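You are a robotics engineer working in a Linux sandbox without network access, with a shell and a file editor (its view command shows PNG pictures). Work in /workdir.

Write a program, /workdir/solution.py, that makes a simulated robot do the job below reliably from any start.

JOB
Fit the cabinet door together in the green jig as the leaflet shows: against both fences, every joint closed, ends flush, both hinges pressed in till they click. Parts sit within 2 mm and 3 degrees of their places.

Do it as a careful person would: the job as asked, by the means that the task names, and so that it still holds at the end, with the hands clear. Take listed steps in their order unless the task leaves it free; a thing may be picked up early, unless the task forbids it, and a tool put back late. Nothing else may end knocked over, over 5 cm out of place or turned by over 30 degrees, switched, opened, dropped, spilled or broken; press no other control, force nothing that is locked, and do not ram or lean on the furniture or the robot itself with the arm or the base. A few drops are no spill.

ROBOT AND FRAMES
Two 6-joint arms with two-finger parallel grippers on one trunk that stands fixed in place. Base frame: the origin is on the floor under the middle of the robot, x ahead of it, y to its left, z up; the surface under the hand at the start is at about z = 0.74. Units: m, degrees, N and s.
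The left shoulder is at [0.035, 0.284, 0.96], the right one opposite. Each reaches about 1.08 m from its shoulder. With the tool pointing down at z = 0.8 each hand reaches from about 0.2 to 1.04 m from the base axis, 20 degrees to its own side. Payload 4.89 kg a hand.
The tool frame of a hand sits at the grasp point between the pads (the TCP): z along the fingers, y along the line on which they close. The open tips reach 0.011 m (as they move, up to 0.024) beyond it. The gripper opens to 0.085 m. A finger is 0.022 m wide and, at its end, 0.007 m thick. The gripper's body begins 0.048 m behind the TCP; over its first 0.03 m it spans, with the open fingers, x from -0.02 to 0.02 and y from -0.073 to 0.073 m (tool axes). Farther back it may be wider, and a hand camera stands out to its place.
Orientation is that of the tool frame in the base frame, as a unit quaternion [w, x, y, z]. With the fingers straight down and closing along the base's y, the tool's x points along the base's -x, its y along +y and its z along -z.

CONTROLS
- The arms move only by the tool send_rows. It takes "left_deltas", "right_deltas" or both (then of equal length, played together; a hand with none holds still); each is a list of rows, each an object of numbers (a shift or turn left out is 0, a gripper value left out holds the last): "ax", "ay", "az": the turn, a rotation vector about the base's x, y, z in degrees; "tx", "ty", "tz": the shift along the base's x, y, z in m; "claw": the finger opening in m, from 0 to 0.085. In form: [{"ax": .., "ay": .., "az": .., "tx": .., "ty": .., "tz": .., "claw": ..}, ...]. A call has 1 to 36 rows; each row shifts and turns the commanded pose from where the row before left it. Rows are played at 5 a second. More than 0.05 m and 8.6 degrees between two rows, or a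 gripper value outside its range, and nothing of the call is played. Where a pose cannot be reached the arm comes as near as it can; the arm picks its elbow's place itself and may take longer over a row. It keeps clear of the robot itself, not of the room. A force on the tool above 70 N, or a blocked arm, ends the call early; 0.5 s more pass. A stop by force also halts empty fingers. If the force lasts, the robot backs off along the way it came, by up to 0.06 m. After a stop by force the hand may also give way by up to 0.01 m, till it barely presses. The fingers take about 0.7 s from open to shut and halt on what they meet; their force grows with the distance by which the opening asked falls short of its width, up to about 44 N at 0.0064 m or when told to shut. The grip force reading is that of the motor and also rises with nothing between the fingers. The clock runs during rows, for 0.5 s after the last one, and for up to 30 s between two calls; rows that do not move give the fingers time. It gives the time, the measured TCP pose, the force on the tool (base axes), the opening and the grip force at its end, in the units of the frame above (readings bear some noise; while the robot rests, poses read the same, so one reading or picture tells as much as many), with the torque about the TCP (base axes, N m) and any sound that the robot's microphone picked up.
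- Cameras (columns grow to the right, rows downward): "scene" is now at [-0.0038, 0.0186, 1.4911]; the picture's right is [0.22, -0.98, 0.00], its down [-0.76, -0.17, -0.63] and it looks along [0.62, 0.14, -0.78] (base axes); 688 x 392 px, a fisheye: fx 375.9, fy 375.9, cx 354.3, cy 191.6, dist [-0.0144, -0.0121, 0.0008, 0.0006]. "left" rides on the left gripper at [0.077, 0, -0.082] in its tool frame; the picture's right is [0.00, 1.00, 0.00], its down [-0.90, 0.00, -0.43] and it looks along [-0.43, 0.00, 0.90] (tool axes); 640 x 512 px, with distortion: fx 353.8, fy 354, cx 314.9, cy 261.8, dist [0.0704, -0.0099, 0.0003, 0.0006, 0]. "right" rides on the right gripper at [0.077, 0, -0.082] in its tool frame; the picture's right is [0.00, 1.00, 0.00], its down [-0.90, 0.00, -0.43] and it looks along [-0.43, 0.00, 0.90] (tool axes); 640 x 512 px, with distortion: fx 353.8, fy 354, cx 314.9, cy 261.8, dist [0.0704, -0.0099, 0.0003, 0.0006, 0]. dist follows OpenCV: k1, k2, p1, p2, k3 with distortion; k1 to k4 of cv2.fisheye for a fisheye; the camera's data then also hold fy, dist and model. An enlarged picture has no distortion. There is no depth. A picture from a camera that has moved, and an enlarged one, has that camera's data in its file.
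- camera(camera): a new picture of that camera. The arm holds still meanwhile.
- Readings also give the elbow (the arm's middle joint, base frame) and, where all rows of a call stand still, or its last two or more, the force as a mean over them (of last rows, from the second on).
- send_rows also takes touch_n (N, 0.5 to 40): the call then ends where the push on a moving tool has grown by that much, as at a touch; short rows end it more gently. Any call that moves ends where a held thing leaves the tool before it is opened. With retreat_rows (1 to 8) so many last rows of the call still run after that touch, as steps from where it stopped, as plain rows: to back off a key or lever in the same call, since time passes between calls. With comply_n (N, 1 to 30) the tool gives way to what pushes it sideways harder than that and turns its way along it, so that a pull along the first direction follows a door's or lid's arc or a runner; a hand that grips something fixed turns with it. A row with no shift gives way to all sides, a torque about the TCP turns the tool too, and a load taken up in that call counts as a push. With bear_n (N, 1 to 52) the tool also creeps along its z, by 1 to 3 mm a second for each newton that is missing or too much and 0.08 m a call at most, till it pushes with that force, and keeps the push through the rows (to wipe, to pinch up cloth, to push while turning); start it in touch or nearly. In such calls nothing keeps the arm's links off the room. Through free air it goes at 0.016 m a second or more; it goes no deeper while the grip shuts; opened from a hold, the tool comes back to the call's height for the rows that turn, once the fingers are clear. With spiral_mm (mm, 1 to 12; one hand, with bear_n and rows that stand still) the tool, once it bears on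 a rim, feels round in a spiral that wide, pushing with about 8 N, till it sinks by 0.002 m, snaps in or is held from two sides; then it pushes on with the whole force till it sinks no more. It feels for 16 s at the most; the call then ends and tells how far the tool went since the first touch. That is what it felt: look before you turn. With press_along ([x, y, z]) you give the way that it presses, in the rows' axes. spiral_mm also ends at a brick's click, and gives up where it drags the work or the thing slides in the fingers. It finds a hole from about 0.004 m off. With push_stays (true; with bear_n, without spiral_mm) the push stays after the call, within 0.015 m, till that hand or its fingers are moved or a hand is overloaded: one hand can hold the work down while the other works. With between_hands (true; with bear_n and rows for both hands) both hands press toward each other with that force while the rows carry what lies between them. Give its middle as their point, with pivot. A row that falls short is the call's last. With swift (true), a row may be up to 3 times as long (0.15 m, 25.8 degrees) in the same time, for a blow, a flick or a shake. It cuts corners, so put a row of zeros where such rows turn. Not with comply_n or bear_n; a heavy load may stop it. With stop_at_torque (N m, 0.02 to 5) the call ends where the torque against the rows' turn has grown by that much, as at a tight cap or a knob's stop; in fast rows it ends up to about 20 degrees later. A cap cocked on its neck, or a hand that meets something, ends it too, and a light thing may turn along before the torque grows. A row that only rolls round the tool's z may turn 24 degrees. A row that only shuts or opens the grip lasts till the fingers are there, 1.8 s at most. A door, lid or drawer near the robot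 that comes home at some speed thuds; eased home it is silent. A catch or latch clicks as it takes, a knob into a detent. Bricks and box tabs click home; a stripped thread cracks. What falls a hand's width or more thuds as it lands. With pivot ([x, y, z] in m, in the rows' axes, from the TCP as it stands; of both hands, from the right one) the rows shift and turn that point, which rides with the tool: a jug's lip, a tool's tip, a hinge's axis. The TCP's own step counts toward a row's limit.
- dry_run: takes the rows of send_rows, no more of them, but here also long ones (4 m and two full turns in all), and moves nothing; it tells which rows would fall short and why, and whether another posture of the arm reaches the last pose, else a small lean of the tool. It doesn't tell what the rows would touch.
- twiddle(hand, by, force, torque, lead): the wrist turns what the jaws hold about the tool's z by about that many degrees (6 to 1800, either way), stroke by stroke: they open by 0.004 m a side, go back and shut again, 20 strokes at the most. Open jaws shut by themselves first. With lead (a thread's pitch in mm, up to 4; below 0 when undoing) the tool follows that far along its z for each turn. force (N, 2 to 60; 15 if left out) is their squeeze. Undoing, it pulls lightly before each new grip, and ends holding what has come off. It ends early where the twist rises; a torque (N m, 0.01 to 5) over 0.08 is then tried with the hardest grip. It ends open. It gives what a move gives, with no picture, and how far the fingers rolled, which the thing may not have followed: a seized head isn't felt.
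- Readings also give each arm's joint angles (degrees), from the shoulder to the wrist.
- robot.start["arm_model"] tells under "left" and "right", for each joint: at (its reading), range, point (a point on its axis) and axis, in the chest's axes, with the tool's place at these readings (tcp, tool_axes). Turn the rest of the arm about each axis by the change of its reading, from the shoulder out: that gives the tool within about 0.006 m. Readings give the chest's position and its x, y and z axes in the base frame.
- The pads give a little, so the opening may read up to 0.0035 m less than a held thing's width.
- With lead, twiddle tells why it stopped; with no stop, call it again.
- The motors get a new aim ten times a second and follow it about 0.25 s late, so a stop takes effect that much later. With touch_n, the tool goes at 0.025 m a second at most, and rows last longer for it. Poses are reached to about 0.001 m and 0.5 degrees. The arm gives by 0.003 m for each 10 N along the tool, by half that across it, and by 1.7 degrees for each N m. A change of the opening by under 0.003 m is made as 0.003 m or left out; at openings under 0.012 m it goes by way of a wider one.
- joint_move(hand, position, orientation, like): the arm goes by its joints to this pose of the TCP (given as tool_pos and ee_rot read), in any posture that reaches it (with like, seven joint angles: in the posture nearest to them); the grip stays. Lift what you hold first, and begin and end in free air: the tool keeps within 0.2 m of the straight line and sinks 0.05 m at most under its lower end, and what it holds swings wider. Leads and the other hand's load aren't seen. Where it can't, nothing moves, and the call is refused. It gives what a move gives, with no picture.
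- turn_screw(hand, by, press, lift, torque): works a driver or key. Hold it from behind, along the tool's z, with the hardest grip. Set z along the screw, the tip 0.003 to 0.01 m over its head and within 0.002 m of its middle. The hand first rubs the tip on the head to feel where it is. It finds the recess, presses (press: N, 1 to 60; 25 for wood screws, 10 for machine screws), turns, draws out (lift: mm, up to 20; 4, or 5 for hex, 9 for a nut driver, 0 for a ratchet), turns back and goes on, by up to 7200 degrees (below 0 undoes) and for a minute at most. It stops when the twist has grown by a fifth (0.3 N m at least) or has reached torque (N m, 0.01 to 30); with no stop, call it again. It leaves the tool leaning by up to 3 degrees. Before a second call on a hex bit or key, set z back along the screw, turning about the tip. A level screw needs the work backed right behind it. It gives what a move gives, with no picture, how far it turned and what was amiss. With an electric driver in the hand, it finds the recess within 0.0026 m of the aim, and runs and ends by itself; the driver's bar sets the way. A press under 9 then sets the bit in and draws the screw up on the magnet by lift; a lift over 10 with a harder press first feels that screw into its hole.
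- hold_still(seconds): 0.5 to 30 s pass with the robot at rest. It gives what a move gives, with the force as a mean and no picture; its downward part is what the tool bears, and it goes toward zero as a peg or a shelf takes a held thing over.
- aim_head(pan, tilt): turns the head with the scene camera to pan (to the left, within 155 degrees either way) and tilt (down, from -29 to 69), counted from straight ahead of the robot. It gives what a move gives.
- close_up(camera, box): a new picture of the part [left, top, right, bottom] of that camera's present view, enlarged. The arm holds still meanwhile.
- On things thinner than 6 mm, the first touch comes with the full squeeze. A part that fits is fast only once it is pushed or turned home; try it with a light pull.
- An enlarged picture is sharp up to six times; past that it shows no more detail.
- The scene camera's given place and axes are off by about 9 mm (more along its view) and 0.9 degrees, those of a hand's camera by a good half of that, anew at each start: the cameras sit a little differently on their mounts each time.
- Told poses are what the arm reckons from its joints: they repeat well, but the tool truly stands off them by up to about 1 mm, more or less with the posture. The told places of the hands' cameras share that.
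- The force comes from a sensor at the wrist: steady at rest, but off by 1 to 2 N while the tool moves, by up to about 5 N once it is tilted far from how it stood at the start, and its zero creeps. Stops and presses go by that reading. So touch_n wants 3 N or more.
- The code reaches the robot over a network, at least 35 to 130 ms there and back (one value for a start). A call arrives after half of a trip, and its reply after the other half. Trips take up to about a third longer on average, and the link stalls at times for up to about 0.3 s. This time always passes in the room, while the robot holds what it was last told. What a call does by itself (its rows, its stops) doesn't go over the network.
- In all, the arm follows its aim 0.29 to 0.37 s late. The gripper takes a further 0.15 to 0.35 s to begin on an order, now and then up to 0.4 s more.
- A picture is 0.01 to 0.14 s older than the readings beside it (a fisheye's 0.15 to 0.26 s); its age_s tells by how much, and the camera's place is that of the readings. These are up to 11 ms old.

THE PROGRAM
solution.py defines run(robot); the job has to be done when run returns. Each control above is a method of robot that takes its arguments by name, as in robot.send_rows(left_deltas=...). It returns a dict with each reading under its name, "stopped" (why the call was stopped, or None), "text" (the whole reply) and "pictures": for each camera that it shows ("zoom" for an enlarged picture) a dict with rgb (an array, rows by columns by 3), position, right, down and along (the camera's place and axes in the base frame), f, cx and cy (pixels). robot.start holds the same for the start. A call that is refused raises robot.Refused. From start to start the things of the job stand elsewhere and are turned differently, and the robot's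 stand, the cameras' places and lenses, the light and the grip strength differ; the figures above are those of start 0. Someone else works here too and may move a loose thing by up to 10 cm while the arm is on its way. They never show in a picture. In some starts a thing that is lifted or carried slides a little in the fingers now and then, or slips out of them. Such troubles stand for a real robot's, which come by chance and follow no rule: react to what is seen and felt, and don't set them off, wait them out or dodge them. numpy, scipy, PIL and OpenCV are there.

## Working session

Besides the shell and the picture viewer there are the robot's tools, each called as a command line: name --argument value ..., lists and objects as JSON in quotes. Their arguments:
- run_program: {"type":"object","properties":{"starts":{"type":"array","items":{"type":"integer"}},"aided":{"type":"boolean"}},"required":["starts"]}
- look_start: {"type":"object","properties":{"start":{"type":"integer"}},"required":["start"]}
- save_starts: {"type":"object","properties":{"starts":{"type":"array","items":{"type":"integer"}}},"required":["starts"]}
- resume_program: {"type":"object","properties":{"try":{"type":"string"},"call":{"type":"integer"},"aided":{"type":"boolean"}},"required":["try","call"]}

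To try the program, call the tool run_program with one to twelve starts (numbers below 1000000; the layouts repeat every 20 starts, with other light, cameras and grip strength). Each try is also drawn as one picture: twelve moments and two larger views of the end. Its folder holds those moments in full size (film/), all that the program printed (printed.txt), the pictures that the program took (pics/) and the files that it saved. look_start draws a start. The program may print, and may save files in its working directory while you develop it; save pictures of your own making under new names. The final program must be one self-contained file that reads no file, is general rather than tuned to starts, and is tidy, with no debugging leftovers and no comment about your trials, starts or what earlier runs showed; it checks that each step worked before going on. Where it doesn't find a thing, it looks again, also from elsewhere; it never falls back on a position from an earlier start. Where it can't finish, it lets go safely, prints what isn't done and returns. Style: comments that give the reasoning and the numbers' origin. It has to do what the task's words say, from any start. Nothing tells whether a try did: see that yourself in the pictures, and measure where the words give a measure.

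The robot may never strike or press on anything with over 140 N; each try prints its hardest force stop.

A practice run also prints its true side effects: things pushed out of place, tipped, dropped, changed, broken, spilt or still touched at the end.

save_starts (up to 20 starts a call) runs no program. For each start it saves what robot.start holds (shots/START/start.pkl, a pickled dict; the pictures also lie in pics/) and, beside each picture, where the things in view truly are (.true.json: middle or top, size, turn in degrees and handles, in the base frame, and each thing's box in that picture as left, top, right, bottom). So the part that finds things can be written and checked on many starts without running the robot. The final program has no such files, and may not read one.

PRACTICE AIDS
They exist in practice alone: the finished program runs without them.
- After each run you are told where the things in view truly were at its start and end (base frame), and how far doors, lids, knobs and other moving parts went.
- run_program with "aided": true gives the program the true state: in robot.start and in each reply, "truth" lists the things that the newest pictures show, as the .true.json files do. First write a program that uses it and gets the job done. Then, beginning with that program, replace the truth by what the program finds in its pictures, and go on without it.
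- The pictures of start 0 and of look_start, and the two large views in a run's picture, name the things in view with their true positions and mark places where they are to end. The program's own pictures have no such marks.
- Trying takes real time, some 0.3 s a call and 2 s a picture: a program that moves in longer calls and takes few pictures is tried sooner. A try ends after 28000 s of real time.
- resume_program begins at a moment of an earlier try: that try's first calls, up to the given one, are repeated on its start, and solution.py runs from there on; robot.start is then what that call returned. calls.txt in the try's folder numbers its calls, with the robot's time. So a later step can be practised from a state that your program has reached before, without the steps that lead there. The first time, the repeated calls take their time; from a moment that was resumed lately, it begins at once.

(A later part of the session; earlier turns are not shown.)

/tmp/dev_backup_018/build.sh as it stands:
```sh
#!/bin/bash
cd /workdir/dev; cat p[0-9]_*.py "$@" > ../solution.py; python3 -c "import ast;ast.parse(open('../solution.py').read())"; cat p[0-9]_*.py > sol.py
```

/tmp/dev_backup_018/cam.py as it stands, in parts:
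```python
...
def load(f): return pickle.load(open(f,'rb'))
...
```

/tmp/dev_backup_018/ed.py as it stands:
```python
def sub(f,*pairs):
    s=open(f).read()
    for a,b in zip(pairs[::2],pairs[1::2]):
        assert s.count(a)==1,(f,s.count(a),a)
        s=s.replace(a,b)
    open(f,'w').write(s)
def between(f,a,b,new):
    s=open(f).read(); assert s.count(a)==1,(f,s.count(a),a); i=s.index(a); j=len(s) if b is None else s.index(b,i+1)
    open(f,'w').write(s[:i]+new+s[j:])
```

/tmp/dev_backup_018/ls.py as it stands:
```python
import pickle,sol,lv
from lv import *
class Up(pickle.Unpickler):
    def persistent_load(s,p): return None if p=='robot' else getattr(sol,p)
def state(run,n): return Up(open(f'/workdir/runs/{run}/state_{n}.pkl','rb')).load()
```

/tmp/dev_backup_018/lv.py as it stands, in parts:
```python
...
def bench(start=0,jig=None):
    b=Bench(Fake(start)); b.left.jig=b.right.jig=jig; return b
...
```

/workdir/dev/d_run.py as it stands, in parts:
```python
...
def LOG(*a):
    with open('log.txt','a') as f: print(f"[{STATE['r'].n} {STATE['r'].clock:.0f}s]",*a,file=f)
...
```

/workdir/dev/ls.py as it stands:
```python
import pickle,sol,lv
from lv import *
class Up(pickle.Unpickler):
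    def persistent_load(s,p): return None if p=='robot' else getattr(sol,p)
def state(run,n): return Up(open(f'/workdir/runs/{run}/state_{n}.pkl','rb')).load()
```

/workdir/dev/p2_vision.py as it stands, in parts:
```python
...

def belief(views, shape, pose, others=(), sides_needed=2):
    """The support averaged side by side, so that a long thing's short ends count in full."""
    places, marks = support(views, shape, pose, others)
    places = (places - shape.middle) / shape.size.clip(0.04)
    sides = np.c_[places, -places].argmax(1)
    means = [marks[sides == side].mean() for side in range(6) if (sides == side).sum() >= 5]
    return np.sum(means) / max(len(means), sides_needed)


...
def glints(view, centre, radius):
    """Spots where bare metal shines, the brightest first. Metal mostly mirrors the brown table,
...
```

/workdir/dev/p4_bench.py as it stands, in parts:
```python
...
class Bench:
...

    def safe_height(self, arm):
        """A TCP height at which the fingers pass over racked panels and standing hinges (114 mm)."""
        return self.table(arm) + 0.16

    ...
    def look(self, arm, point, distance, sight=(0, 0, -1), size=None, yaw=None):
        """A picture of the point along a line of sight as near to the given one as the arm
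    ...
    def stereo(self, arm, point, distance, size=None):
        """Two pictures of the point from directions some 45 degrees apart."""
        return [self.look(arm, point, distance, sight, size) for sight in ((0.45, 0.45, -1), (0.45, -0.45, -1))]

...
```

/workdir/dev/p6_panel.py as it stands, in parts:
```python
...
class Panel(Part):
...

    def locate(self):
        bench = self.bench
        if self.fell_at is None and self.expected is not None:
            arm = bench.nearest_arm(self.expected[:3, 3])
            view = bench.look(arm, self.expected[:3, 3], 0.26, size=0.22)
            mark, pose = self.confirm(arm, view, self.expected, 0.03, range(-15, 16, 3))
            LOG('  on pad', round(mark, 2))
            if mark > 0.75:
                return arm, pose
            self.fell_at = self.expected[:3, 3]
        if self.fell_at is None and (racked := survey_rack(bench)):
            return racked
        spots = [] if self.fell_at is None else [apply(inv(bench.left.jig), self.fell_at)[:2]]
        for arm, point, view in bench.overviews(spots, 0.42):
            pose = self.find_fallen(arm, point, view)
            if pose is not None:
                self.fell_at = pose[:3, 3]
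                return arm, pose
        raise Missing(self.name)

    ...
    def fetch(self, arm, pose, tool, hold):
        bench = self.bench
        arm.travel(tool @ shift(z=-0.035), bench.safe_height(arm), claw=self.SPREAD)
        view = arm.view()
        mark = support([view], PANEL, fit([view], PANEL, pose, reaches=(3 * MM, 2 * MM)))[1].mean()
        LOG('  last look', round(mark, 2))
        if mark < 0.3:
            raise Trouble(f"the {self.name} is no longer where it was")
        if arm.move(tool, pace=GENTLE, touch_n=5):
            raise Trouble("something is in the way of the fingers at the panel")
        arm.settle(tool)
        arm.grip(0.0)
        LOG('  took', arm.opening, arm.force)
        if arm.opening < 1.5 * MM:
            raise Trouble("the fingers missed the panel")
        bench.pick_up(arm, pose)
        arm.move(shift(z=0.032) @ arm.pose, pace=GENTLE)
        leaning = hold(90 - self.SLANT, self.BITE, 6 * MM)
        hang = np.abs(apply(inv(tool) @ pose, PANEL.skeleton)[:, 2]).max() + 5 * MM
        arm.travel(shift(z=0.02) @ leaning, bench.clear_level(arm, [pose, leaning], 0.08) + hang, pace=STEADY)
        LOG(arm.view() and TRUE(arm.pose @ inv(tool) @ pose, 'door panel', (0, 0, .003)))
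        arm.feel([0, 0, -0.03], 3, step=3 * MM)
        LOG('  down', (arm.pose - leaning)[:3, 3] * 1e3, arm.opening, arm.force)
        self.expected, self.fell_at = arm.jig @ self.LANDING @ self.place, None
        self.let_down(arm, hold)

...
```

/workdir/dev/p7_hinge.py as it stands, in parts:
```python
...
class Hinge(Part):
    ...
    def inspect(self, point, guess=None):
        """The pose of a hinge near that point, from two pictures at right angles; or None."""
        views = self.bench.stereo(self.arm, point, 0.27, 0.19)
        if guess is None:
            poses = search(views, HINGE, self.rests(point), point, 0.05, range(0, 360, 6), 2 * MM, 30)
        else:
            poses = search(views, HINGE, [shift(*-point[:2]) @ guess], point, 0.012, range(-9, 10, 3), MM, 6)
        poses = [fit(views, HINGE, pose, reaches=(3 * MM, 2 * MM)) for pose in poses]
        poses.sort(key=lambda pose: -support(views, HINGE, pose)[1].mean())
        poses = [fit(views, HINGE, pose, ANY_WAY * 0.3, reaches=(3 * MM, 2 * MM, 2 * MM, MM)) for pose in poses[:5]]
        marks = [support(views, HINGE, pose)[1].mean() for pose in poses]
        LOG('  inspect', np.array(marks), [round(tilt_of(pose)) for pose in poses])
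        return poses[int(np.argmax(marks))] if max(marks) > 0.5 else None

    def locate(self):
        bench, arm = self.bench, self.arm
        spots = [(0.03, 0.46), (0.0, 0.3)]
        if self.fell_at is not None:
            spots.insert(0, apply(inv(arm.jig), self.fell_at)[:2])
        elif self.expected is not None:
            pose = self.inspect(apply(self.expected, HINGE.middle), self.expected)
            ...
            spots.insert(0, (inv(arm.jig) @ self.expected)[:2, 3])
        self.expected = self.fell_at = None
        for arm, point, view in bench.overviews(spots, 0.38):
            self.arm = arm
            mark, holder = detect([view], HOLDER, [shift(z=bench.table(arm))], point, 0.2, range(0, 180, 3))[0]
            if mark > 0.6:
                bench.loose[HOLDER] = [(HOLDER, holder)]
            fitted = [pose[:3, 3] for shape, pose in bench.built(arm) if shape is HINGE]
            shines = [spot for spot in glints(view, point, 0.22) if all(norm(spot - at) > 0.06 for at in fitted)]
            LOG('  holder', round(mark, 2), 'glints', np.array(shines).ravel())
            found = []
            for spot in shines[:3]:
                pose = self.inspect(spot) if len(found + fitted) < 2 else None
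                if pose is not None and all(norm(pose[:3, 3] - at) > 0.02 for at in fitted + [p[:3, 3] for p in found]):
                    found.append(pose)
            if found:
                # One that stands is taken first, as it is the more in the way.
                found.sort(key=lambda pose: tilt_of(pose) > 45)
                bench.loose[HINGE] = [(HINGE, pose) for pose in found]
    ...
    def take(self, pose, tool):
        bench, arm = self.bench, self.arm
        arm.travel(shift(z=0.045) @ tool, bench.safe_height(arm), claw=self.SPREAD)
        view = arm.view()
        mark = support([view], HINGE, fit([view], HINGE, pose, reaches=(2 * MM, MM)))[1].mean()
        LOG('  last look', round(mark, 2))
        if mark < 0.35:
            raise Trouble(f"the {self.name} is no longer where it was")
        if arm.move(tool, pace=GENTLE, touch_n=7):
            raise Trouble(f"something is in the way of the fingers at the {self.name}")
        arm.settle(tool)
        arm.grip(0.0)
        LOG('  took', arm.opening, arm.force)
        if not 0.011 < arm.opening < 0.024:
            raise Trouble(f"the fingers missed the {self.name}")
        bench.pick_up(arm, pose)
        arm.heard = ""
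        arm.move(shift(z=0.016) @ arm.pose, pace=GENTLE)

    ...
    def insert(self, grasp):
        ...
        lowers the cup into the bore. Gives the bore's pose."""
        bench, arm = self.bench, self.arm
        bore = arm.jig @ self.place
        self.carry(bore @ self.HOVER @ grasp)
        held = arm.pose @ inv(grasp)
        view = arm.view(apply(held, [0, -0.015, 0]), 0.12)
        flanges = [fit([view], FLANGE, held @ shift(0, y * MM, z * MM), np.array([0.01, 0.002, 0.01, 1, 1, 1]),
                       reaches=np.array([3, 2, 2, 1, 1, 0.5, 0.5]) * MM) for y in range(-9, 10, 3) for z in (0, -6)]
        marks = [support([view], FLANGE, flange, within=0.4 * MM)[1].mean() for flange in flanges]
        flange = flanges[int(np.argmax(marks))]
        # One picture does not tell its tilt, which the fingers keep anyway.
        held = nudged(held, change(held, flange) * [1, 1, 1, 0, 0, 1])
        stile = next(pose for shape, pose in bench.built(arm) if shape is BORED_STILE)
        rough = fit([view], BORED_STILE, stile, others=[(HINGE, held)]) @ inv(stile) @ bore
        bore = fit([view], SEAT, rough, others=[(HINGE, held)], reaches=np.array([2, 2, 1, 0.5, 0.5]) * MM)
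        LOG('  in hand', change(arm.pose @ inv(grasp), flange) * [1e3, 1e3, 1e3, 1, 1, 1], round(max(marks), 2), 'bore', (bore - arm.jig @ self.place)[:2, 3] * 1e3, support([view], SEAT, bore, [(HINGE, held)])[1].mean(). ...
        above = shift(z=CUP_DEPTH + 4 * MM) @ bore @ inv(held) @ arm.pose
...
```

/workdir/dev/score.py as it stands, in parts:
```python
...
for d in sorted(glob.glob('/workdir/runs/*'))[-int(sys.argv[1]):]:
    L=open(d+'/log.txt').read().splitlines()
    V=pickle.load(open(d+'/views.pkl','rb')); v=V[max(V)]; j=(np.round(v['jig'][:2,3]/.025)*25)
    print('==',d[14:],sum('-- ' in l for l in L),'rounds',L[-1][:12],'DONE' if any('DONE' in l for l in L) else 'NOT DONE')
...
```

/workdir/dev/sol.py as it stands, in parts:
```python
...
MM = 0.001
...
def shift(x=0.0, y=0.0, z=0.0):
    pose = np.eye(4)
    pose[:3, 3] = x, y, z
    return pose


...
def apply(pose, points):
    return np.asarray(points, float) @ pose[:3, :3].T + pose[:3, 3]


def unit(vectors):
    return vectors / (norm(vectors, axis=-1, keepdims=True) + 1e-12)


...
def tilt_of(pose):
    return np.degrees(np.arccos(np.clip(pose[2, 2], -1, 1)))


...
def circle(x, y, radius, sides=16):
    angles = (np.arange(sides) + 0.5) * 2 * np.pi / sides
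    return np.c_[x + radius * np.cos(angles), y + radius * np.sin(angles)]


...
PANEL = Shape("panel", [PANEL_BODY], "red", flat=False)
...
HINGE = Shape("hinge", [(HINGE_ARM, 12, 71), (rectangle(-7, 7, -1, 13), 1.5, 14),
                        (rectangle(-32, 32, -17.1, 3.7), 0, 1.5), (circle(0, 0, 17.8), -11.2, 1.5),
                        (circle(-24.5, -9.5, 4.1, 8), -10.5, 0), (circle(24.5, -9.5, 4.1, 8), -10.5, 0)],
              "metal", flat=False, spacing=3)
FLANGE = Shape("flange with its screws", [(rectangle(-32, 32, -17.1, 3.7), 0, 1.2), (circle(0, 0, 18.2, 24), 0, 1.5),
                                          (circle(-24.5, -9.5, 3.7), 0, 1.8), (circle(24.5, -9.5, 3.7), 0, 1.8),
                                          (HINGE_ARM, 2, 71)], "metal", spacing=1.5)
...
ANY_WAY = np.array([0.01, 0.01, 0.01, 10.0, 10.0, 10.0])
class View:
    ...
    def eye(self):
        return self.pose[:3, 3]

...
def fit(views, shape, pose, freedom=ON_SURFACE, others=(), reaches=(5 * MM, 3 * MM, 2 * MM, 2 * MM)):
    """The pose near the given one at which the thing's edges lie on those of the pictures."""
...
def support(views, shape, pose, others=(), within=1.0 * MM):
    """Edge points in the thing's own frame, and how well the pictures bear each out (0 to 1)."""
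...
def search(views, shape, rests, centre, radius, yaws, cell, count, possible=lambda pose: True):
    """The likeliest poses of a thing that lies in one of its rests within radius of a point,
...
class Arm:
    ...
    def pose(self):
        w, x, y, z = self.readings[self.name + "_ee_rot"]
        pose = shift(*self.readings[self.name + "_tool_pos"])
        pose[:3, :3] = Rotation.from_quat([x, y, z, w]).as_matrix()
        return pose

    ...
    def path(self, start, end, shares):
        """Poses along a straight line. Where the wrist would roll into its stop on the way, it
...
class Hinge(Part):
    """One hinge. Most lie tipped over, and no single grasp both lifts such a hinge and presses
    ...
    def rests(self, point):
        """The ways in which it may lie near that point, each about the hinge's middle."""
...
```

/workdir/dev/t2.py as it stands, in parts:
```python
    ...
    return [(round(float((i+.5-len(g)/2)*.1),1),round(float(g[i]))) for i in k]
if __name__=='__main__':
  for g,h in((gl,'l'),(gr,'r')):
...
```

View /tmp/a.png

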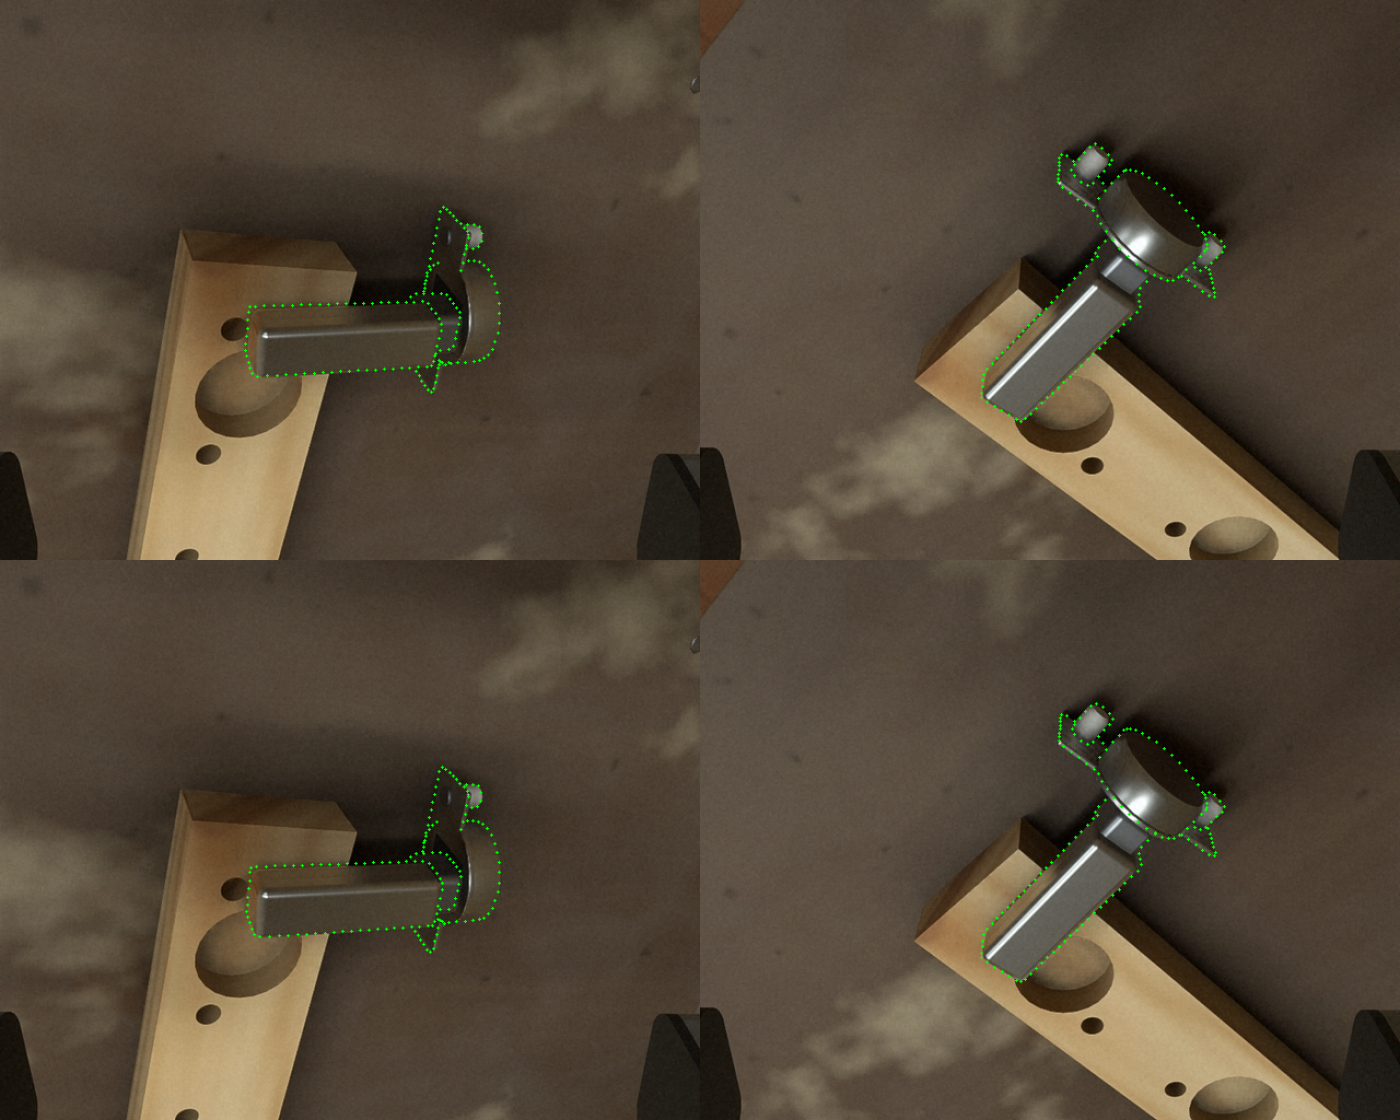

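```bash
cd /workdir/dev; cat > h1.py <<'E'
# dataset of hinge stereo pairs with the accepted pose
from ls import *
import glob,re,os
D=[]
for d in sorted(glob.glob('/workdir/runs/0[12]*')):
    if not os.path.exists(d+'/log.txt') or not os.path.exists(d+'/views.pkl'): continue
    L=open(d+'/log.txt').read().splitlines(); V=pickle.load(open(d+'/views.pkl','rb')); keys=sorted(V)
    for l in L:
        m=re.match(r'\[(\d+) \d+s\]   inspect \[(0\.\d* +0\.\d*[^\]]*)\] \[([^\]]*)\]$',l)
        if m and int(m[1]) in V:
            n=int(m[1]); marks=[float(x) for x in m[2].split()]; tilts=[int(x) for x in m[3].split(',')]
            D.append((d[14:],keys[keys.index(n)-1],n,max(marks),tilts[int(np.argmax(marks))]))
pickle.dump(D,open('hinge_pairs.pkl','wb'))
print(len(D)); 
for r in sorted({d[0] for d in D}): print(r,[(d[2],d[3],d[4]) for d in D if d[0]==r][:12])
E
python3 h1.py
```

```text
401
015_start5 [(66, 0.78, 110), (117, 0.72, 110)]
016_start5 [(82, 0.72, 0), (122, 0.13, 1), (128, 0.73, 111), (146, 0.66, 1), (158, 0.16, 1), (164, 0.71, 90), (170, 0.73, 91), (176, 0.72, 90)]
018_start0 [(538, 0.72, 110), (542, 0.75, 111), (557, 0.72, 1), (582, 0.69, 0), (588, 0.74, 111), (604, 0.65, 110), (618, 0.66, 1), (646, 0.69, 1)]
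018_start14 [(442, 0.68, 0), (446, 0.7, 93), (471, 0.71, 0), (496, 0.46, 3), (502, 0.69, 4), (506, 0.38, 89), (510, 0.4, 87), (535, 0.48, 3), (541, 0.71, 4), (545, 0.34, 90), (549, 0.39, 109), (572, 0.47, 3)]
019_start11 [(312, 0.7, 110), (316, 0.71, 110), (332, 0.68, 111), (348, 0.64, 0), (378, 0.71, 110), (393, 0.69, 112), (407, 0.65, 0)]
019_start14 [(341, 0.49, 2), (345, 0.72, 93), (361, 0.66, 0), (388, 0.49, 2), (394, 0.7, 0)]
019_start9 [(350, 0.77, 109), (354, 0.74, 111), (370, 0.74, 1), (398, 0.75, 110), (413, 0.66, 110), (429, 0.63, 1)]
020_start1 [(359, 0.71, 110), (363, 0.7, 110), (379, 0.69, 110), (395, 0.72, 1), (418, 0.74, 1), (447, 0.7, 110), (461, 0.69, 110), (477, 0.71, 0)]
020_start13 [(327, 0.76, 110), (331, 0.74, 111), (346, 0.67, 110), (362, 0.67, 0), (376, 0.14, 1), (382, 0.73, 111), (386, 0.43, 3), (390, 0.38, 109), (406, 0.67, 110), (421, 0.67, 0), (435, 0.14, 1), (441, 0.34, 3)]
020_start17 [(314, 0.66, 1), (318, 0.71, 111), (346, 0.73, 111), (362, 0.66, 110), (378, 0.66, 0)]
020_start19 [(291, 0.71, 111), (295, 0.73, 93), (311, 0.67, 1), (339, 0.71, 93), (353, 0.74, 0)]
020_start2 [(341, 0.74, 109), (345, 0.69, 93), (361, 0.7, 0), (389, 0.7, 93), (404, 0.7, 0)]
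020_start3 [(387, 0.75, 111), (391, 0.71, 111), (407, 0.73, 1), (433, 0.71, 110), (447, 0.65, 110), (463, 0.68, 0)]
020_start5 [(330, 0.74, 110), (334, 0.71, 110), (350, 0.7, 0), (376, 0.71, 110), (392, 0.66, 1), (415, 0.65, 1)]
021_start11 [(348, 0.64, 0)]
022_start11 [(348, 0.65, 0)]
023_start10 [(338, 0.77, 92), (342, 0.75, 112), (358, 0.71, 0), (389, 0.74, 111), (405, 0.66, 0)]
023_start13 [(360, 0.76, 111), (364, 0.76, 110), (379, 0.66, 110), (395, 0.67, 1), (428, 0.73, 110), (444, 0.65, 110), (460, 0.66, 1)]
023_start2 [(356, 0.73, 109), (360, 0.69, 93), (376, 0.71, 0), (405, 0.7, 93), (421, 0.71, 0)]
023_start4 [(338, 0.76, 110), (342, 0.76, 93), (358, 0.66, 109), (374, 0.72, 1), (403, 0.71, 93), (418, 0.69, 0)]
023_start6 [(334, 0.69, 110), (338, 0.72, 111), (353, 0.69, 0), (381, 0.73, 111), (395, 0.67, 112), (411, 0.62, 0)]
024_start12 [(322, 0.8, 110), (326, 0.78, 111), (341, 0.75, 0), (372, 0.74, 110), (386, 0.77, 1)]
024_start15 [(296, 0.71, 111), (300, 0.56, 111), (314, 0.71, 110), (318, 0.56, 111), (334, 0.71, 1), (363, 0.44, 106), (369, 0.43, 91), (373, 0.57, 109), (378, 0.23, 109), (385, 0.48, 1), (389, 0.4, 0), (393, 0.44, 86)]
024_start16 [(403, 0.73, 110), (407, 0.7, 110), (423, 0.69, 1), (451, 0.69, 110), (467, 0.69, 110), (483, 0.68, 0)]
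024_start18 [(315, 0.73, 110), (319, 0.69, 110), (335, 0.75, 0), (363, 0.73, 110), (379, 0.66, 110), (393, 0.66, 1)]
024_start7 [(407, 0.73, 110), (411, 0.72, 110), (425, 0.67, 110), (441, 0.68, 0), (470, 0.71, 110), (486, 0.68, 110), (500, 0.69, 0)]
024_start8 [(328, 0.66, 93), (332, 0.7, 110), (348, 0.7, 0), (378, 0.69, 110), (394, 0.62, 110), (410, 0.65, 110), (426, 0.6, 1)]
```

```bash
cd /workdir/dev; cat > h2.py <<'E'
from ls import *
import time,sys,types
D=pickle.load(open('hinge_pairs.pkl','rb'))
def setup(run,a,b):
    vs=[load(run,a),load(run,b)]
    A=np.zeros((3,3)); B=np.zeros(3)
    for v in vs:
        h,w=v.rgb.shape[:2]; d=unit(v.pose[:3,:3]@np.r_[(np.array([w,h])/2-v.centre)/v.focal,1]); M=np.eye(3)-np.outer(d,d); A+=M; B+=M@v.eye
    point=np.linalg.solve(A,B); jig=vs[0].info['jig']; bb=bench(0,jig); h=Hinge(bb,'h',.1)
    return vs,point,h
if __name__=='__main__':
    R=[]; k=int(sys.argv[1])
    sel=[d for d in D if d[0]>='019' and (d[3]>.6 and (d[4]<100 or D.index(d)%2==0) or d[0]=='024_start15' and d[2] in(300,318,363,369,399))]
    for run,a,b,m,t in sel[k::2]:
        vs,point,h=setup(run,a,b); t0=time.time()
        poses = search(vs, HINGE, h.rests(point), point, 0.05, range(0, 360, 4), 1.3 * MM, 40); t1=time.time()
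        poses = [fit(vs, HINGE, pose, reaches=(3 * MM, 2 * MM)) for pose in poses]
        order=np.argsort([-support(vs, HINGE, pose)[1].mean() for pose in poses])[:5]
        ps = [fit(vs, HINGE, poses[i], ANY_WAY * 0.3, reaches=(3 * MM, 2 * MM, 2 * MM, MM)) for i in order]
        marks=[support(vs, HINGE, pose)[1].mean() for pose in ps]; i=np.argmax(marks)
        print(run,b,m,t,'->',round(marks[i],2),round(tilt_of(ps[i])),'rank',order[i],f'{t1-t0:.1f} {time.time()-t1:.1f}',flush=True)
        R.append((run,a,b,marks[i],ps[i]))
    pickle.dump(R,open(f'href{k}.pkl','wb'))
E
(python3 h2.py 0 > /tmp/h0.txt & python3 h2.py 1 > /tmp/h1.txt; wait); cat /tmp/h0.txt /tmp/h1.txt | wc -l; cat /tmp/h0.txt /tmp/h1.txt | awk '$9>0 || $6<0.6 || $3<0.6' | sort; tail -3 /tmp/h0.txt
```

```text
101
020_start19 339 0.71 93 -> 0.71 93 rank 1 2.6 0.5
020_start2 345 0.69 93 -> 0.69 93 rank 1 2.7 0.5
020_start5 415 0.65 1 -> 0.59 1 rank 0 6.1 0.5
023_start4 403 0.71 93 -> 0.73 93 rank 10 2.6 0.5
024_start15 300 0.56 111 -> 0.77 93 rank 2 2.5 0.5
024_start15 318 0.56 111 -> 0.77 93 rank 1 2.5 0.5
024_start15 363 0.44 106 -> 0.76 93 rank 1 2.5 0.5
024_start15 369 0.43 91 -> 0.77 93 rank 1 2.7 0.5
024_start15 399 0.42 90 -> 0.75 93 rank 1 2.5 0.5
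024_start7 486 0.68 110 -> 0.67 110 rank 0 2.7 0.5
024_start8 328 0.66 93 -> 0.65 92 rank 0 2.6 0.5
024_start8 394 0.62 110 -> 0.61 110 rank 0 2.4 0.5
```

```bash
cd /workdir/dev; cat > h3.py <<'E'
from h2 import *
k=int(sys.argv[1])
def null(vs,p): return np.mean([support(vs,HINGE,shift(x,y)@p)[1].mean() for x,y in circle(0,0,.012,8)])
for run,a,b,m,p in pickle.load(open(f'href{k}.pkl','rb')):
    vs,point,h=setup(run,a,b); print('T',run,b,round(m,2),round(null(vs,p),2),round(m-null(vs,p),2))
sel=[d for d in D if d[3]<.58 and d[3]>.42]
for run,a,b,m,t in sel[k::4]:
    vs,point,h=setup(run,a,b)
    poses = search(vs, HINGE, h.rests(point), point, 0.05, range(0, 360, 4), 1.3 * MM, 80)
    poses = [fit(vs, HINGE, pose, reaches=(3 * MM, 2 * MM)) for pose in poses]
    order=np.argsort([-support(vs, HINGE, pose)[1].mean() for pose in poses])[:8]
    ps = [fit(vs, HINGE, poses[i], ANY_WAY * 0.3, reaches=(3 * MM, 2 * MM, 2 * MM, MM)) for i in order]
    marks=[support(vs, HINGE, pose)[1].mean() for pose in ps]; i=np.argmax(marks); m=marks[i]; p=ps[i]
    print('F',run,b,round(m,2),round(null(vs,p),2),round(m-null(vs,p),2),(p-vs[0].info['jig'])[:3,3],round(tilt_of(p)),flush=True)
E
(python3 h3.py 0 > /tmp/h0.txt & python3 h3.py 1 > /tmp/h1.txt; wait); cat /tmp/h0.txt /tmp/h1.txt | grep ^T | sort -k6 -n | head -8; cat /tmp/h0.txt /tmp/h1.txt | grep ^F | sort -k6 -n -r | head -50
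```

```text
T 024_start8 394 0.61 0.24 0.37
T 020_start13 685 0.6 0.22 0.38
T 024_start8 328 0.65 0.26 0.38
T 024_start7 486 0.67 0.28 0.39
T 020_start2 345 0.69 0.29 0.4
T 023_start13 444 0.65 0.25 0.4
T 023_start2 360 0.69 0.29 0.4
T 023_start2 405 0.69 0.29 0.4
F 024_start15 672 0.77 0.27 0.5 [-0.08  0.5   0.01] 93
F 024_start15 369 0.77 0.27 0.5 [-0.08  0.5   0.01] 93
F 024_start15 1011 0.76 0.26 0.5 [-0.08  0.5   0.01] 93
F 018_start14 535 0.69 0.2 0.5 [-0.04  0.27  0.01] 4
F 024_start15 792 0.76 0.26 0.49 [-0.08  0.5   0.01] 93
F 024_start15 786 0.75 0.26 0.49 [-0.08  0.5   0.01] 93
F 024_start15 711 0.76 0.27 0.49 [-0.08  0.5   0.01] 93
F 024_start15 363 0.76 0.27 0.49 [-0.08  0.5   0.01] 93
F 024_start15 936 0.75 0.27 0.48 [-0.08  0.5   0.01] 93
F 024_start15 864 0.75 0.27 0.48 [-0.08  0.5   0.01] 93
F 024_start15 831 0.75 0.27 0.48 [-0.08  0.5   0.01] 93
F 024_start15 678 0.75 0.27 0.48 [-0.08  0.5   0.01] 93
F 024_start15 639 0.76 0.28 0.48 [-0.08  0.5   0.01] 93
F 024_start15 633 0.76 0.27 0.48 [-0.08  0.5   0.01] 93
F 024_start15 600 0.75 0.27 0.48 [-0.08  0.5   0.01] 92
F 024_start15 594 0.75 0.27 0.48 [-0.08  0.5   0.01] 93
F 024_start15 561 0.76 0.28 0.48 [-0.08  0.5   0.01] 93
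F 024_start15 438 0.75 0.27 0.48 [-0.08  0.5   0.01] 93
F 024_start15 405 0.75 0.28 0.48 [-0.08  0.5   0.01] 93
F 024_start15 1086 0.75 0.27 0.48 [-0.08  0.5   0.01] 93
F 019_start14 341 0.7 0.22 0.48 [-0.03  0.5   0.01] 1
F 018_start14 496 0.68 0.2 0.48 [-0.04  0.27  0.01] 4
F 024_start15 870 0.74 0.28 0.47 [-0.08  0.5   0.01] 93
F 024_start15 825 0.74 0.27 0.47 [-0.08  0.5   0.01] 93
F 024_start15 483 0.75 0.27 0.47 [-0.08  0.5   0.01] 93
F 024_start15 750 0.73 0.27 0.46 [-0.08  0.5   0.01] 93
F 020_start13 711 0.66 0.23 0.43 [ 0.16 -0.1   0.01] 90
F 019_start14 388 0.59 0.21 0.38 [-0.03  0.5   0.01] 2
F 024_start15 487 0.58 0.29 0.3 [-0.24  0.16  0.02] 109
F 024_start15 1096 0.54 0.24 0.3 [-0.24  0.1   0.02] 109
F 024_start15 760 0.55 0.28 0.27 [-0.24  0.18  0.02] 109
F 024_start15 955 0.49 0.24 0.25 [-0.25  0.19  0.02] 109
F 020_start13 449 0.44 0.21 0.23 [-0.27  0.18  0.  ] 3
F 024_start15 1005 0.45 0.22 0.22 [-0.22  0.05  0.01] 89
F 024_start15 393 0.44 0.23 0.2 [-0.22  0.09  0.01] 89
F 024_start15 1036 0.49 0.3 0.19 [-0.38  0.14  0.01] 2
F 024_start15 1030 0.49 0.3 0.19 [-0.27  0.2   0.02] 107
F 024_start15 697 0.48 0.31 0.18 [-0.38  0.14  0.01] 1
F 024_start15 961 0.47 0.31 0.17 [-0.38  0.14  0.01] 1
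F 024_start15 922 0.47 0.3 0.17 [-0.37  0.14  0.01] 2
F 024_start15 541 0.47 0.3 0.17 [-0.38  0.14  0.01] 2
F 024_start15 424 0.48 0.31 0.17 [-0.38  0.13  0.01] 1
```

```bash
cd /workdir/dev; cat > q.py <<'E'
from ed import *
between('p7_hinge.py','''        views = self.bench.stereo(self.arm, point, 0.27, 0.19)''','''    def locate(self):''','''        views = self.bench.stereo(self.arm, point, 0.27, 0.19)
        # Its edges are thin and faint, so the search is fine and passes on many candidates.
        if guess is None:
            poses = search(views, HINGE, self.rests(point), point, 0.05, range(0, 360, 4), 1.3 * MM, 80,
                           lambda pose: self.bench.on_top(apply(pose, HINGE.middle)))
        else:
            poses = search(views, HINGE, [shift(*-point[:2]) @ guess], point, 0.012, range(-9, 10, 3), MM, 8)
        poses = [fit(views, HINGE, pose, reaches=(3 * MM, 2 * MM)) for pose in poses]
        poses.sort(key=lambda pose: -mean_support(views, HINGE, pose))
        poses = [fit(views, HINGE, pose, ANY_WAY * 0.3, reaches=(3 * MM, 2 * MM, 2 * MM, MM)) for pose in poses[:8]]
        best = max(poses, key=lambda pose: mean_support(views, HINGE, pose))
        # Wood grain bears out any outline somewhat. A hinge scores 0.4 to 0.5 more than the
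        # same outline a little beside it, and grain up to 0.25 more.
        beside = np.mean([mean_support(views, HINGE, shift(*step) @ best) for step in circle(0, 0, 0.012, 8)])
        LOG('  inspect', np.array([mean_support(views, HINGE, pose) for pose in poses[:5]]), [round(tilt_of(pose)) for pose in poses[:5]], round(beside, 2))
        return best if mean_support(views, HINGE, best) > beside + 0.31 else None

''')
sub('p7_hinge.py','''            shines = [spot for spot in glints(view, point, 0.22) if all(norm(spot - at) > 0.06 for at in fitted)]
''','''            shines = [spot for spot in glints(view, point, 0.22)
                      if bench.on_top(spot) and all(norm(spot - at) > 0.06 for at in fitted)]
''','''support([view], HINGE, fit([view], HINGE, pose, reaches=(2 * MM, MM)))[1].mean()''','''mean_support([view], HINGE, fit([view], HINGE, pose, reaches=(2 * MM, MM)))''',
'''support([view], FLANGE, flange, within=0.4 * MM)[1].mean()''','''mean_support([view], FLANGE, flange, 0.4 * MM)''')
sub('p6_panel.py','''support([view], PANEL, fit([view], PANEL, pose, reaches=(3 * MM, 2 * MM)))[1].mean()''','''mean_support([view], PANEL, fit([view], PANEL, pose, reaches=(3 * MM, 2 * MM)))''')
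sub('p2_vision.py','''def belief(views''','''def mean_support(views, shape, pose, within=1.0 * MM):
    marks = support(views, shape, pose, within=within)[1]
    return marks.sum() / max(len(marks), 1)


def belief(views''')
sub('p4_bench.py','''    def safe_height(self, arm):''','''    def on_top(self, point):
        """Whether the point is over the bench top, whose front edge runs 0.2 m before the jig's origin."""
        return apply(inv(self.left.jig), point)[0] > -0.2

    def safe_height(self, arm):''')
E
python3 q.py; cat > hook.py <<'E'
def complete(bench,part):
    for arm in (bench.left,bench.right):
        jig=arm.jig
        for d,yaw,(x,y),(ox,oy) in ((.3,0,(0,0),(0,.11)),(.3,0,(0,0),(0,-.11)),(.3,-15,(.3,0),(0.03,.1)),(.3,-15,(.3,0),(0.03,-.1)),(.28,-90,(0,0),(.12,0)),(.28,-90,(0,0),(-.12,0))):
            bench.look(arm,apply(jig,[ox,oy*arm.side,0]),d,(x,arm.side*y,-1),yaw=arm.side*yaw)
        for y in(.07,-.07):
            for yaw in (-90,0,90): bench.look(arm,apply(jig,[0,y,.006]),.26,size=.3,yaw=yaw)
    raise SystemExit('cal')
E
./build.sh d_run.py
```

```text
(no output)
```

run_program --starts '[7,13,9,3,2,10,18,0]' --aided true

```text
start 7: the program ran to its end; ended at 144 s after 78 calls; force stops 0; side effects: none; picture: runs/025_start7/film.png
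truly, at the start (base frame, m): bored stile middle [0.714, 0.293, 0.749], turned -1.0 degrees; plain stile middle [0.824, 0.396, 0.749], turned 7.0 degrees; end rail middle [0.622, -0.307, 0.749], turned -89.0 degrees; middle rail middle [0.613, -0.224, 0.749], turned -75.0 degrees; end rail middle [0.705, -0.465, 0.749], turned -92.0 degrees; door panel middle [0.796, -0.279, 0.801], turned 0.0 degrees; door panel middle [0.861, -0.255, 0.801], turned 0.0 degrees; press-in hinge middle [0.78, 0.638, 0.749], turned -150.0 degrees; press-in hinge middle [0.883, 0.569, 0.749], turned 45.0 degrees; panel holder middle [0.829, -0.267, 0.757], turned -69.0 degrees
truly, at the end (base frame, m): bored stile middle [0.714, 0.293, 0.749], turned -1.0 degrees; plain stile middle [0.824, 0.396, 0.749], turned 7.0 degrees; end rail middle [0.622, -0.307, 0.749], turned -89.0 degrees; middle rail middle [0.613, -0.224, 0.749], turned -75.0 degrees; end rail middle [0.705, -0.465, 0.749], turned -92.0 degrees; door panel middle [0.796, -0.279, 0.801], turned 0.0 degrees; door panel middle [0.861, -0.255, 0.801], turned 0.0 degrees; press-in hinge middle [0.78, 0.638, 0.749], turned -150.0 degrees; press-in hinge middle [0.883, 0.569, 0.749], turned 45.0 degrees; hinge holder middle [0.769, 0.525, 0.751], turned -10.0 degrees; panel holder middle [0.829, -0.267, 0.757], turned -69.0 degrees
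cal

start 13: the program ran to its end; ended at 143 s after 78 calls; force stops 0; side effects: none; picture: runs/025_start13/film.png
truly, at the start (base frame, m): bored stile middle [0.778, 0.209, 0.749], turned -6.0 degrees; plain stile middle [0.798, 0.304, 0.749], turned 2.0 degrees; end rail middle [0.683, -0.402, 0.749], turned -102.0 degrees; middle rail middle [0.689, -0.292, 0.749], turned -101.0 degrees; end rail middle [0.777, -0.529, 0.749], turned 67.0 degrees; door panel middle [0.847, -0.369, 0.801], turned -90.0 degrees; door panel middle [0.911, -0.397, 0.801], turned -90.0 degrees; press-in hinge middle [0.72, 0.467, 0.749], turned 125.0 degrees; press-in hinge middle [0.867, 0.518, 0.749], turned 40.0 degrees; panel holder middle [0.879, -0.383, 0.757], turned -114.0 degrees
truly, at the end (base frame, m): bored stile middle [0.778, 0.209, 0.749], turned -6.0 degrees; plain stile middle [0.798, 0.304, 0.749], turned 2.0 degrees; end rail middle [0.683, -0.402, 0.749], turned -102.0 degrees; middle rail middle [0.689, -0.292, 0.749], turned -101.0 degrees; end rail middle [0.777, -0.529, 0.749], turned 67.0 degrees; door panel middle [0.847, -0.369, 0.801], turned -90.0 degrees; door panel middle [0.911, -0.397, 0.801], turned -90.0 degrees; press-in hinge middle [0.72, 0.467, 0.749], turned 125.0 degrees; hinge holder middle [0.791, 0.423, 0.751], turned 24.0 degrees
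cal

start 9: the program ran to its end; ended at 136 s after 78 calls; force stops 0; side effects: none; picture: runs/025_start9/film.png
truly, at the start (base frame, m): bored stile middle [0.837, 0.333, 0.749], turned 1.0 degrees; plain stile middle [0.872, 0.442, 0.749], turned 1.0 degrees; end rail middle [0.799, -0.219, 0.749], turned -21.0 degrees; middle rail middle [0.641, -0.121, 0.749], turned 4.0 degrees; end rail middle [0.71, -0.384, 0.749], turned -17.0 degrees; door panel middle [0.939, -0.245, 0.801], turned 0.0 degrees; door panel middle [1.009, -0.239, 0.801], turned 0.0 degrees; press-in hinge middle [0.705, 0.511, 0.749], turned 23.0 degrees; press-in hinge middle [0.842, 0.612, 0.749], turned 62.0 degrees; panel holder middle [0.974, -0.242, 0.757], turned -85.0 degrees; hinge holder middle [0.82, 0.53, 0.751], turned 0.0 degrees
truly, at the end (base frame, m): bored stile middle [0.837, 0.333, 0.749], turned 1.0 degrees; plain stile middle [0.872, 0.442, 0.749], turned 1.0 degrees; end rail middle [0.799, -0.219, 0.749], turned -21.0 degrees; middle rail middle [0.641, -0.121, 0.749], turned 4.0 degrees; end rail middle [0.71, -0.384, 0.749], turned -17.0 degrees; door panel middle [0.939, -0.245, 0.801], turned 0.0 degrees; door panel middle [1.009, -0.239, 0.801], turned 0.0 degrees; press-in hinge middle [0.705, 0.511, 0.749], turned 23.0 degrees; press-in hinge middle [0.842, 0.612, 0.749], turned 62.0 degrees; hinge holder middle [0.82, 0.53, 0.751], turned 0.0 degrees
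cal

start 3: the program ran to its end; ended at 135 s after 78 calls; force stops 0; side effects: none; picture: runs/025_start3/film.png
truly, at the start (base frame, m): bored stile middle [0.819, 0.256, 0.749], turned -177.0 degrees; plain stile middle [0.64, 0.349, 0.749], turned -1.0 degrees; end rail middle [0.505, -0.515, 0.749], turned 76.0 degrees; middle rail middle [0.509, -0.24, 0.749], turned -98.0 degrees; end rail middle [0.59, -0.363, 0.749], turned 160.0 degrees; door panel middle [0.738, -0.306, 0.801], turned -90.0 degrees; door panel middle [0.801, -0.336, 0.801], turned -90.0 degrees; press-in hinge middle [0.575, 0.514, 0.749], turned -25.0 degrees; press-in hinge middle [0.687, 0.533, 0.749], turned -155.0 degrees; panel holder middle [0.769, -0.321, 0.757], turned -115.0 degrees; hinge holder middle [0.62, 0.43, 0.751], turned 0.0 degrees
truly, at the end (base frame, m): bored stile middle [0.819, 0.256, 0.749], turned -177.0 degrees; plain stile middle [0.64, 0.349, 0.749], turned -1.0 degrees; end rail middle [0.505, -0.515, 0.749], turned 76.0 degrees; middle rail middle [0.509, -0.24, 0.749], turned -98.0 degrees; end rail middle [0.59, -0.363, 0.749], turned 160.0 degrees; door panel middle [0.738, -0.306, 0.801], turned -90.0 degrees; door panel middle [0.801, -0.336, 0.801], turned -90.0 degrees; press-in hinge middle [0.575, 0.514, 0.749], turned -25.0 degrees; press-in hinge middle [0.687, 0.533, 0.749], turned -155.0 degrees; hinge holder middle [0.62, 0.43, 0.751], turned 0.0 degrees; panel holder middle [0.769, -0.321, 0.757], turned -115.0 degrees
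cal

start 2: the program ran to its end; ended at 139 s after 78 calls; force stops 0; side effects: none; picture: runs/025_start2/film.png
truly, at the start (base frame, m): bored stile middle [0.743, 0.386, 0.749], turned 1.0 degrees; plain stile middle [0.773, 0.497, 0.749], turned -2.0 degrees; end rail middle [0.671, -0.201, 0.749], turned -87.0 degrees; middle rail middle [0.668, -0.105, 0.749], turned 99.0 degrees; end rail middle [0.707, -0.382, 0.749], turned -98.0 degrees; door panel middle [0.818, -0.207, 0.801], turned 0.0 degrees; door panel middle [0.877, -0.169, 0.801], turned 0.0 degrees; press-in hinge middle [0.724, 0.66, 0.749], turned -89.0 degrees; press-in hinge middle [0.891, 0.642, 0.759], turned -73.0 degrees; panel holder middle [0.847, -0.188, 0.757], turned -56.0 degrees
truly, at the end (base frame, m): bored stile middle [0.743, 0.386, 0.749], turned 1.0 degrees; plain stile middle [0.773, 0.497, 0.749], turned -2.0 degrees; end rail middle [0.671, -0.201, 0.749], turned -87.0 degrees; middle rail middle [0.668, -0.105, 0.749], turned 99.0 degrees; end rail middle [0.707, -0.382, 0.749], turned -98.0 degrees; door panel middle [0.818, -0.207, 0.801], turned 0.0 degrees; door panel middle [0.877, -0.169, 0.801], turned 0.0 degrees; press-in hinge middle [0.724, 0.66, 0.749], turned -89.0 degrees; press-in hinge middle [0.891, 0.642, 0.759], turned -73.0 degrees; hinge holder middle [0.799, 0.603, 0.751], turned 8.0 degrees; panel holder middle [0.847, -0.188, 0.757], turned -56.0 degrees
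cal

start 10: the program ran to its end; ended at 147 s after 78 calls; force stops 0; side effects: none; picture: runs/025_start10/film.png
truly, at the start (base frame, m): bored stile middle [0.742, 0.381, 0.749], turned -2.0 degrees; plain stile middle [0.802, 0.49, 0.749], turned -173.0 degrees; end rail middle [0.964, -0.189, 0.749], turned 137.0 degrees; middle rail middle [0.626, -0.202, 0.749], turned 156.0 degrees; end rail middle [0.636, -0.374, 0.749], turned 55.0 degrees; door panel middle [0.769, -0.124, 0.801], turned 90.0 degrees; door panel middle [0.839, -0.118, 0.801], turned 90.0 degrees; press-in hinge middle [0.76, 0.616, 0.759], turned -40.0 degrees; hinge holder middle [0.743, 0.585, 0.751], turned 0.0 degrees; leaflet middle [1.07, 0.141, 0.873], turned -95.0 degrees
truly, at the end (base frame, m): bored stile middle [0.742, 0.381, 0.749], turned -2.0 degrees; plain stile middle [0.802, 0.49, 0.749], turned -173.0 degrees; end rail middle [0.964, -0.189, 0.749], turned 137.0 degrees; middle rail middle [0.626, -0.202, 0.749], turned 156.0 degrees; end rail middle [0.636, -0.374, 0.749], turned 55.0 degrees; door panel middle [0.769, -0.124, 0.801], turned 90.0 degrees; door panel middle [0.839, -0.118, 0.801], turned 90.0 degrees; press-in hinge middle [0.618, 0.696, 0.749], turned -137.0 degrees; press-in hinge middle [0.76, 0.616, 0.759], turned -40.0 degrees; hinge holder middle [0.743, 0.585, 0.751], turned 0.0 degrees; panel holder middle [0.804, -0.121, 0.757], turned -85.0 degrees
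cal

start 18: the program ran to its end; ended at 140 s after 78 calls; force stops 0; side effects: none; picture: runs/025_start18/film.png
truly, at the start (base frame, m): bored stile middle [0.656, 0.199, 0.749], turned -180.0 degrees; plain stile middle [0.723, 0.284, 0.749], turned 2.0 degrees; end rail middle [0.623, -0.432, 0.749], turned 73.0 degrees; middle rail middle [0.671, -0.323, 0.749], turned -88.0 degrees; end rail middle [0.564, -0.562, 0.749], turned -2.0 degrees; door panel middle [0.822, -0.343, 0.801], turned 0.0 degrees; door panel middle [0.892, -0.35, 0.801], turned 0.0 degrees; press-in hinge middle [0.62, 0.463, 0.749], turned 3.0 degrees; press-in hinge middle [0.857, 0.424, 0.749], turned -146.0 degrees; panel holder middle [0.857, -0.346, 0.757], turned -96.0 degrees
truly, at the end (base frame, m): bored stile middle [0.656, 0.199, 0.749], turned -180.0 degrees; plain stile middle [0.723, 0.284, 0.749], turned 2.0 degrees; end rail middle [0.623, -0.432, 0.749], turned 73.0 degrees; middle rail middle [0.671, -0.323, 0.749], turned -88.0 degrees; end rail middle [0.564, -0.562, 0.749], turned -2.0 degrees; door panel middle [0.822, -0.343, 0.801], turned 0.0 degrees; door panel middle [0.892, -0.35, 0.801], turned 0.0 degrees; press-in hinge middle [0.62, 0.463, 0.749], turned 3.0 degrees; press-in hinge middle [0.857, 0.424, 0.749], turned -146.0 degrees; hinge holder middle [0.731, 0.389, 0.751], turned 2.0 degrees; panel holder middle [0.857, -0.346, 0.757], turned -96.0 degrees
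cal

start 0: the program ran to its end; ended at 145 s after 78 calls; force stops 0; side effects: none; picture: runs/025_start0/film.png
truly, at the start (base frame, m): bored stile middle [0.751, 0.284, 0.749], turned 4.0 degrees; plain stile middle [0.742, 0.381, 0.749], turned 0.0 degrees; end rail middle [0.7, -0.216, 0.749], turned -108.0 degrees; middle rail middle [0.964, -0.128, 0.749], turned 166.0 degrees; end rail middle [0.671, -0.361, 0.749], turned 69.0 degrees; door panel middle [0.825, -0.28, 0.801], turned 0.0 degrees; door panel middle [0.895, -0.28, 0.801], turned 0.0 degrees; press-in hinge middle [0.733, 0.586, 0.749], turned 179.0 degrees; press-in hinge middle [0.813, 0.574, 0.749], turned -118.0 degrees; panel holder middle [0.86, -0.28, 0.757], turned -90.0 degrees
truly, at the end (base frame, m): bored stile middle [0.751, 0.284, 0.749], turned 4.0 degrees; plain stile middle [0.742, 0.381, 0.749], turned 0.0 degrees; end rail middle [0.7, -0.216, 0.749], turned -108.0 degrees; middle rail middle [0.964, -0.128, 0.749], turned 166.0 degrees; end rail middle [0.671, -0.361, 0.749], turned 69.0 degrees; door panel middle [0.825, -0.28, 0.801], turned 0.0 degrees; door panel middle [0.895, -0.28, 0.801], turned 0.0 degrees; press-in hinge middle [0.733, 0.586, 0.749], turned 179.0 degrees; press-in hinge middle [0.813, 0.574, 0.749], turned -118.0 degrees; hinge holder middle [0.79, 0.49, 0.751], turned 2.0 degrees; panel holder middle [0.86, -0.28, 0.757], turned -90.0 degrees
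cal
```

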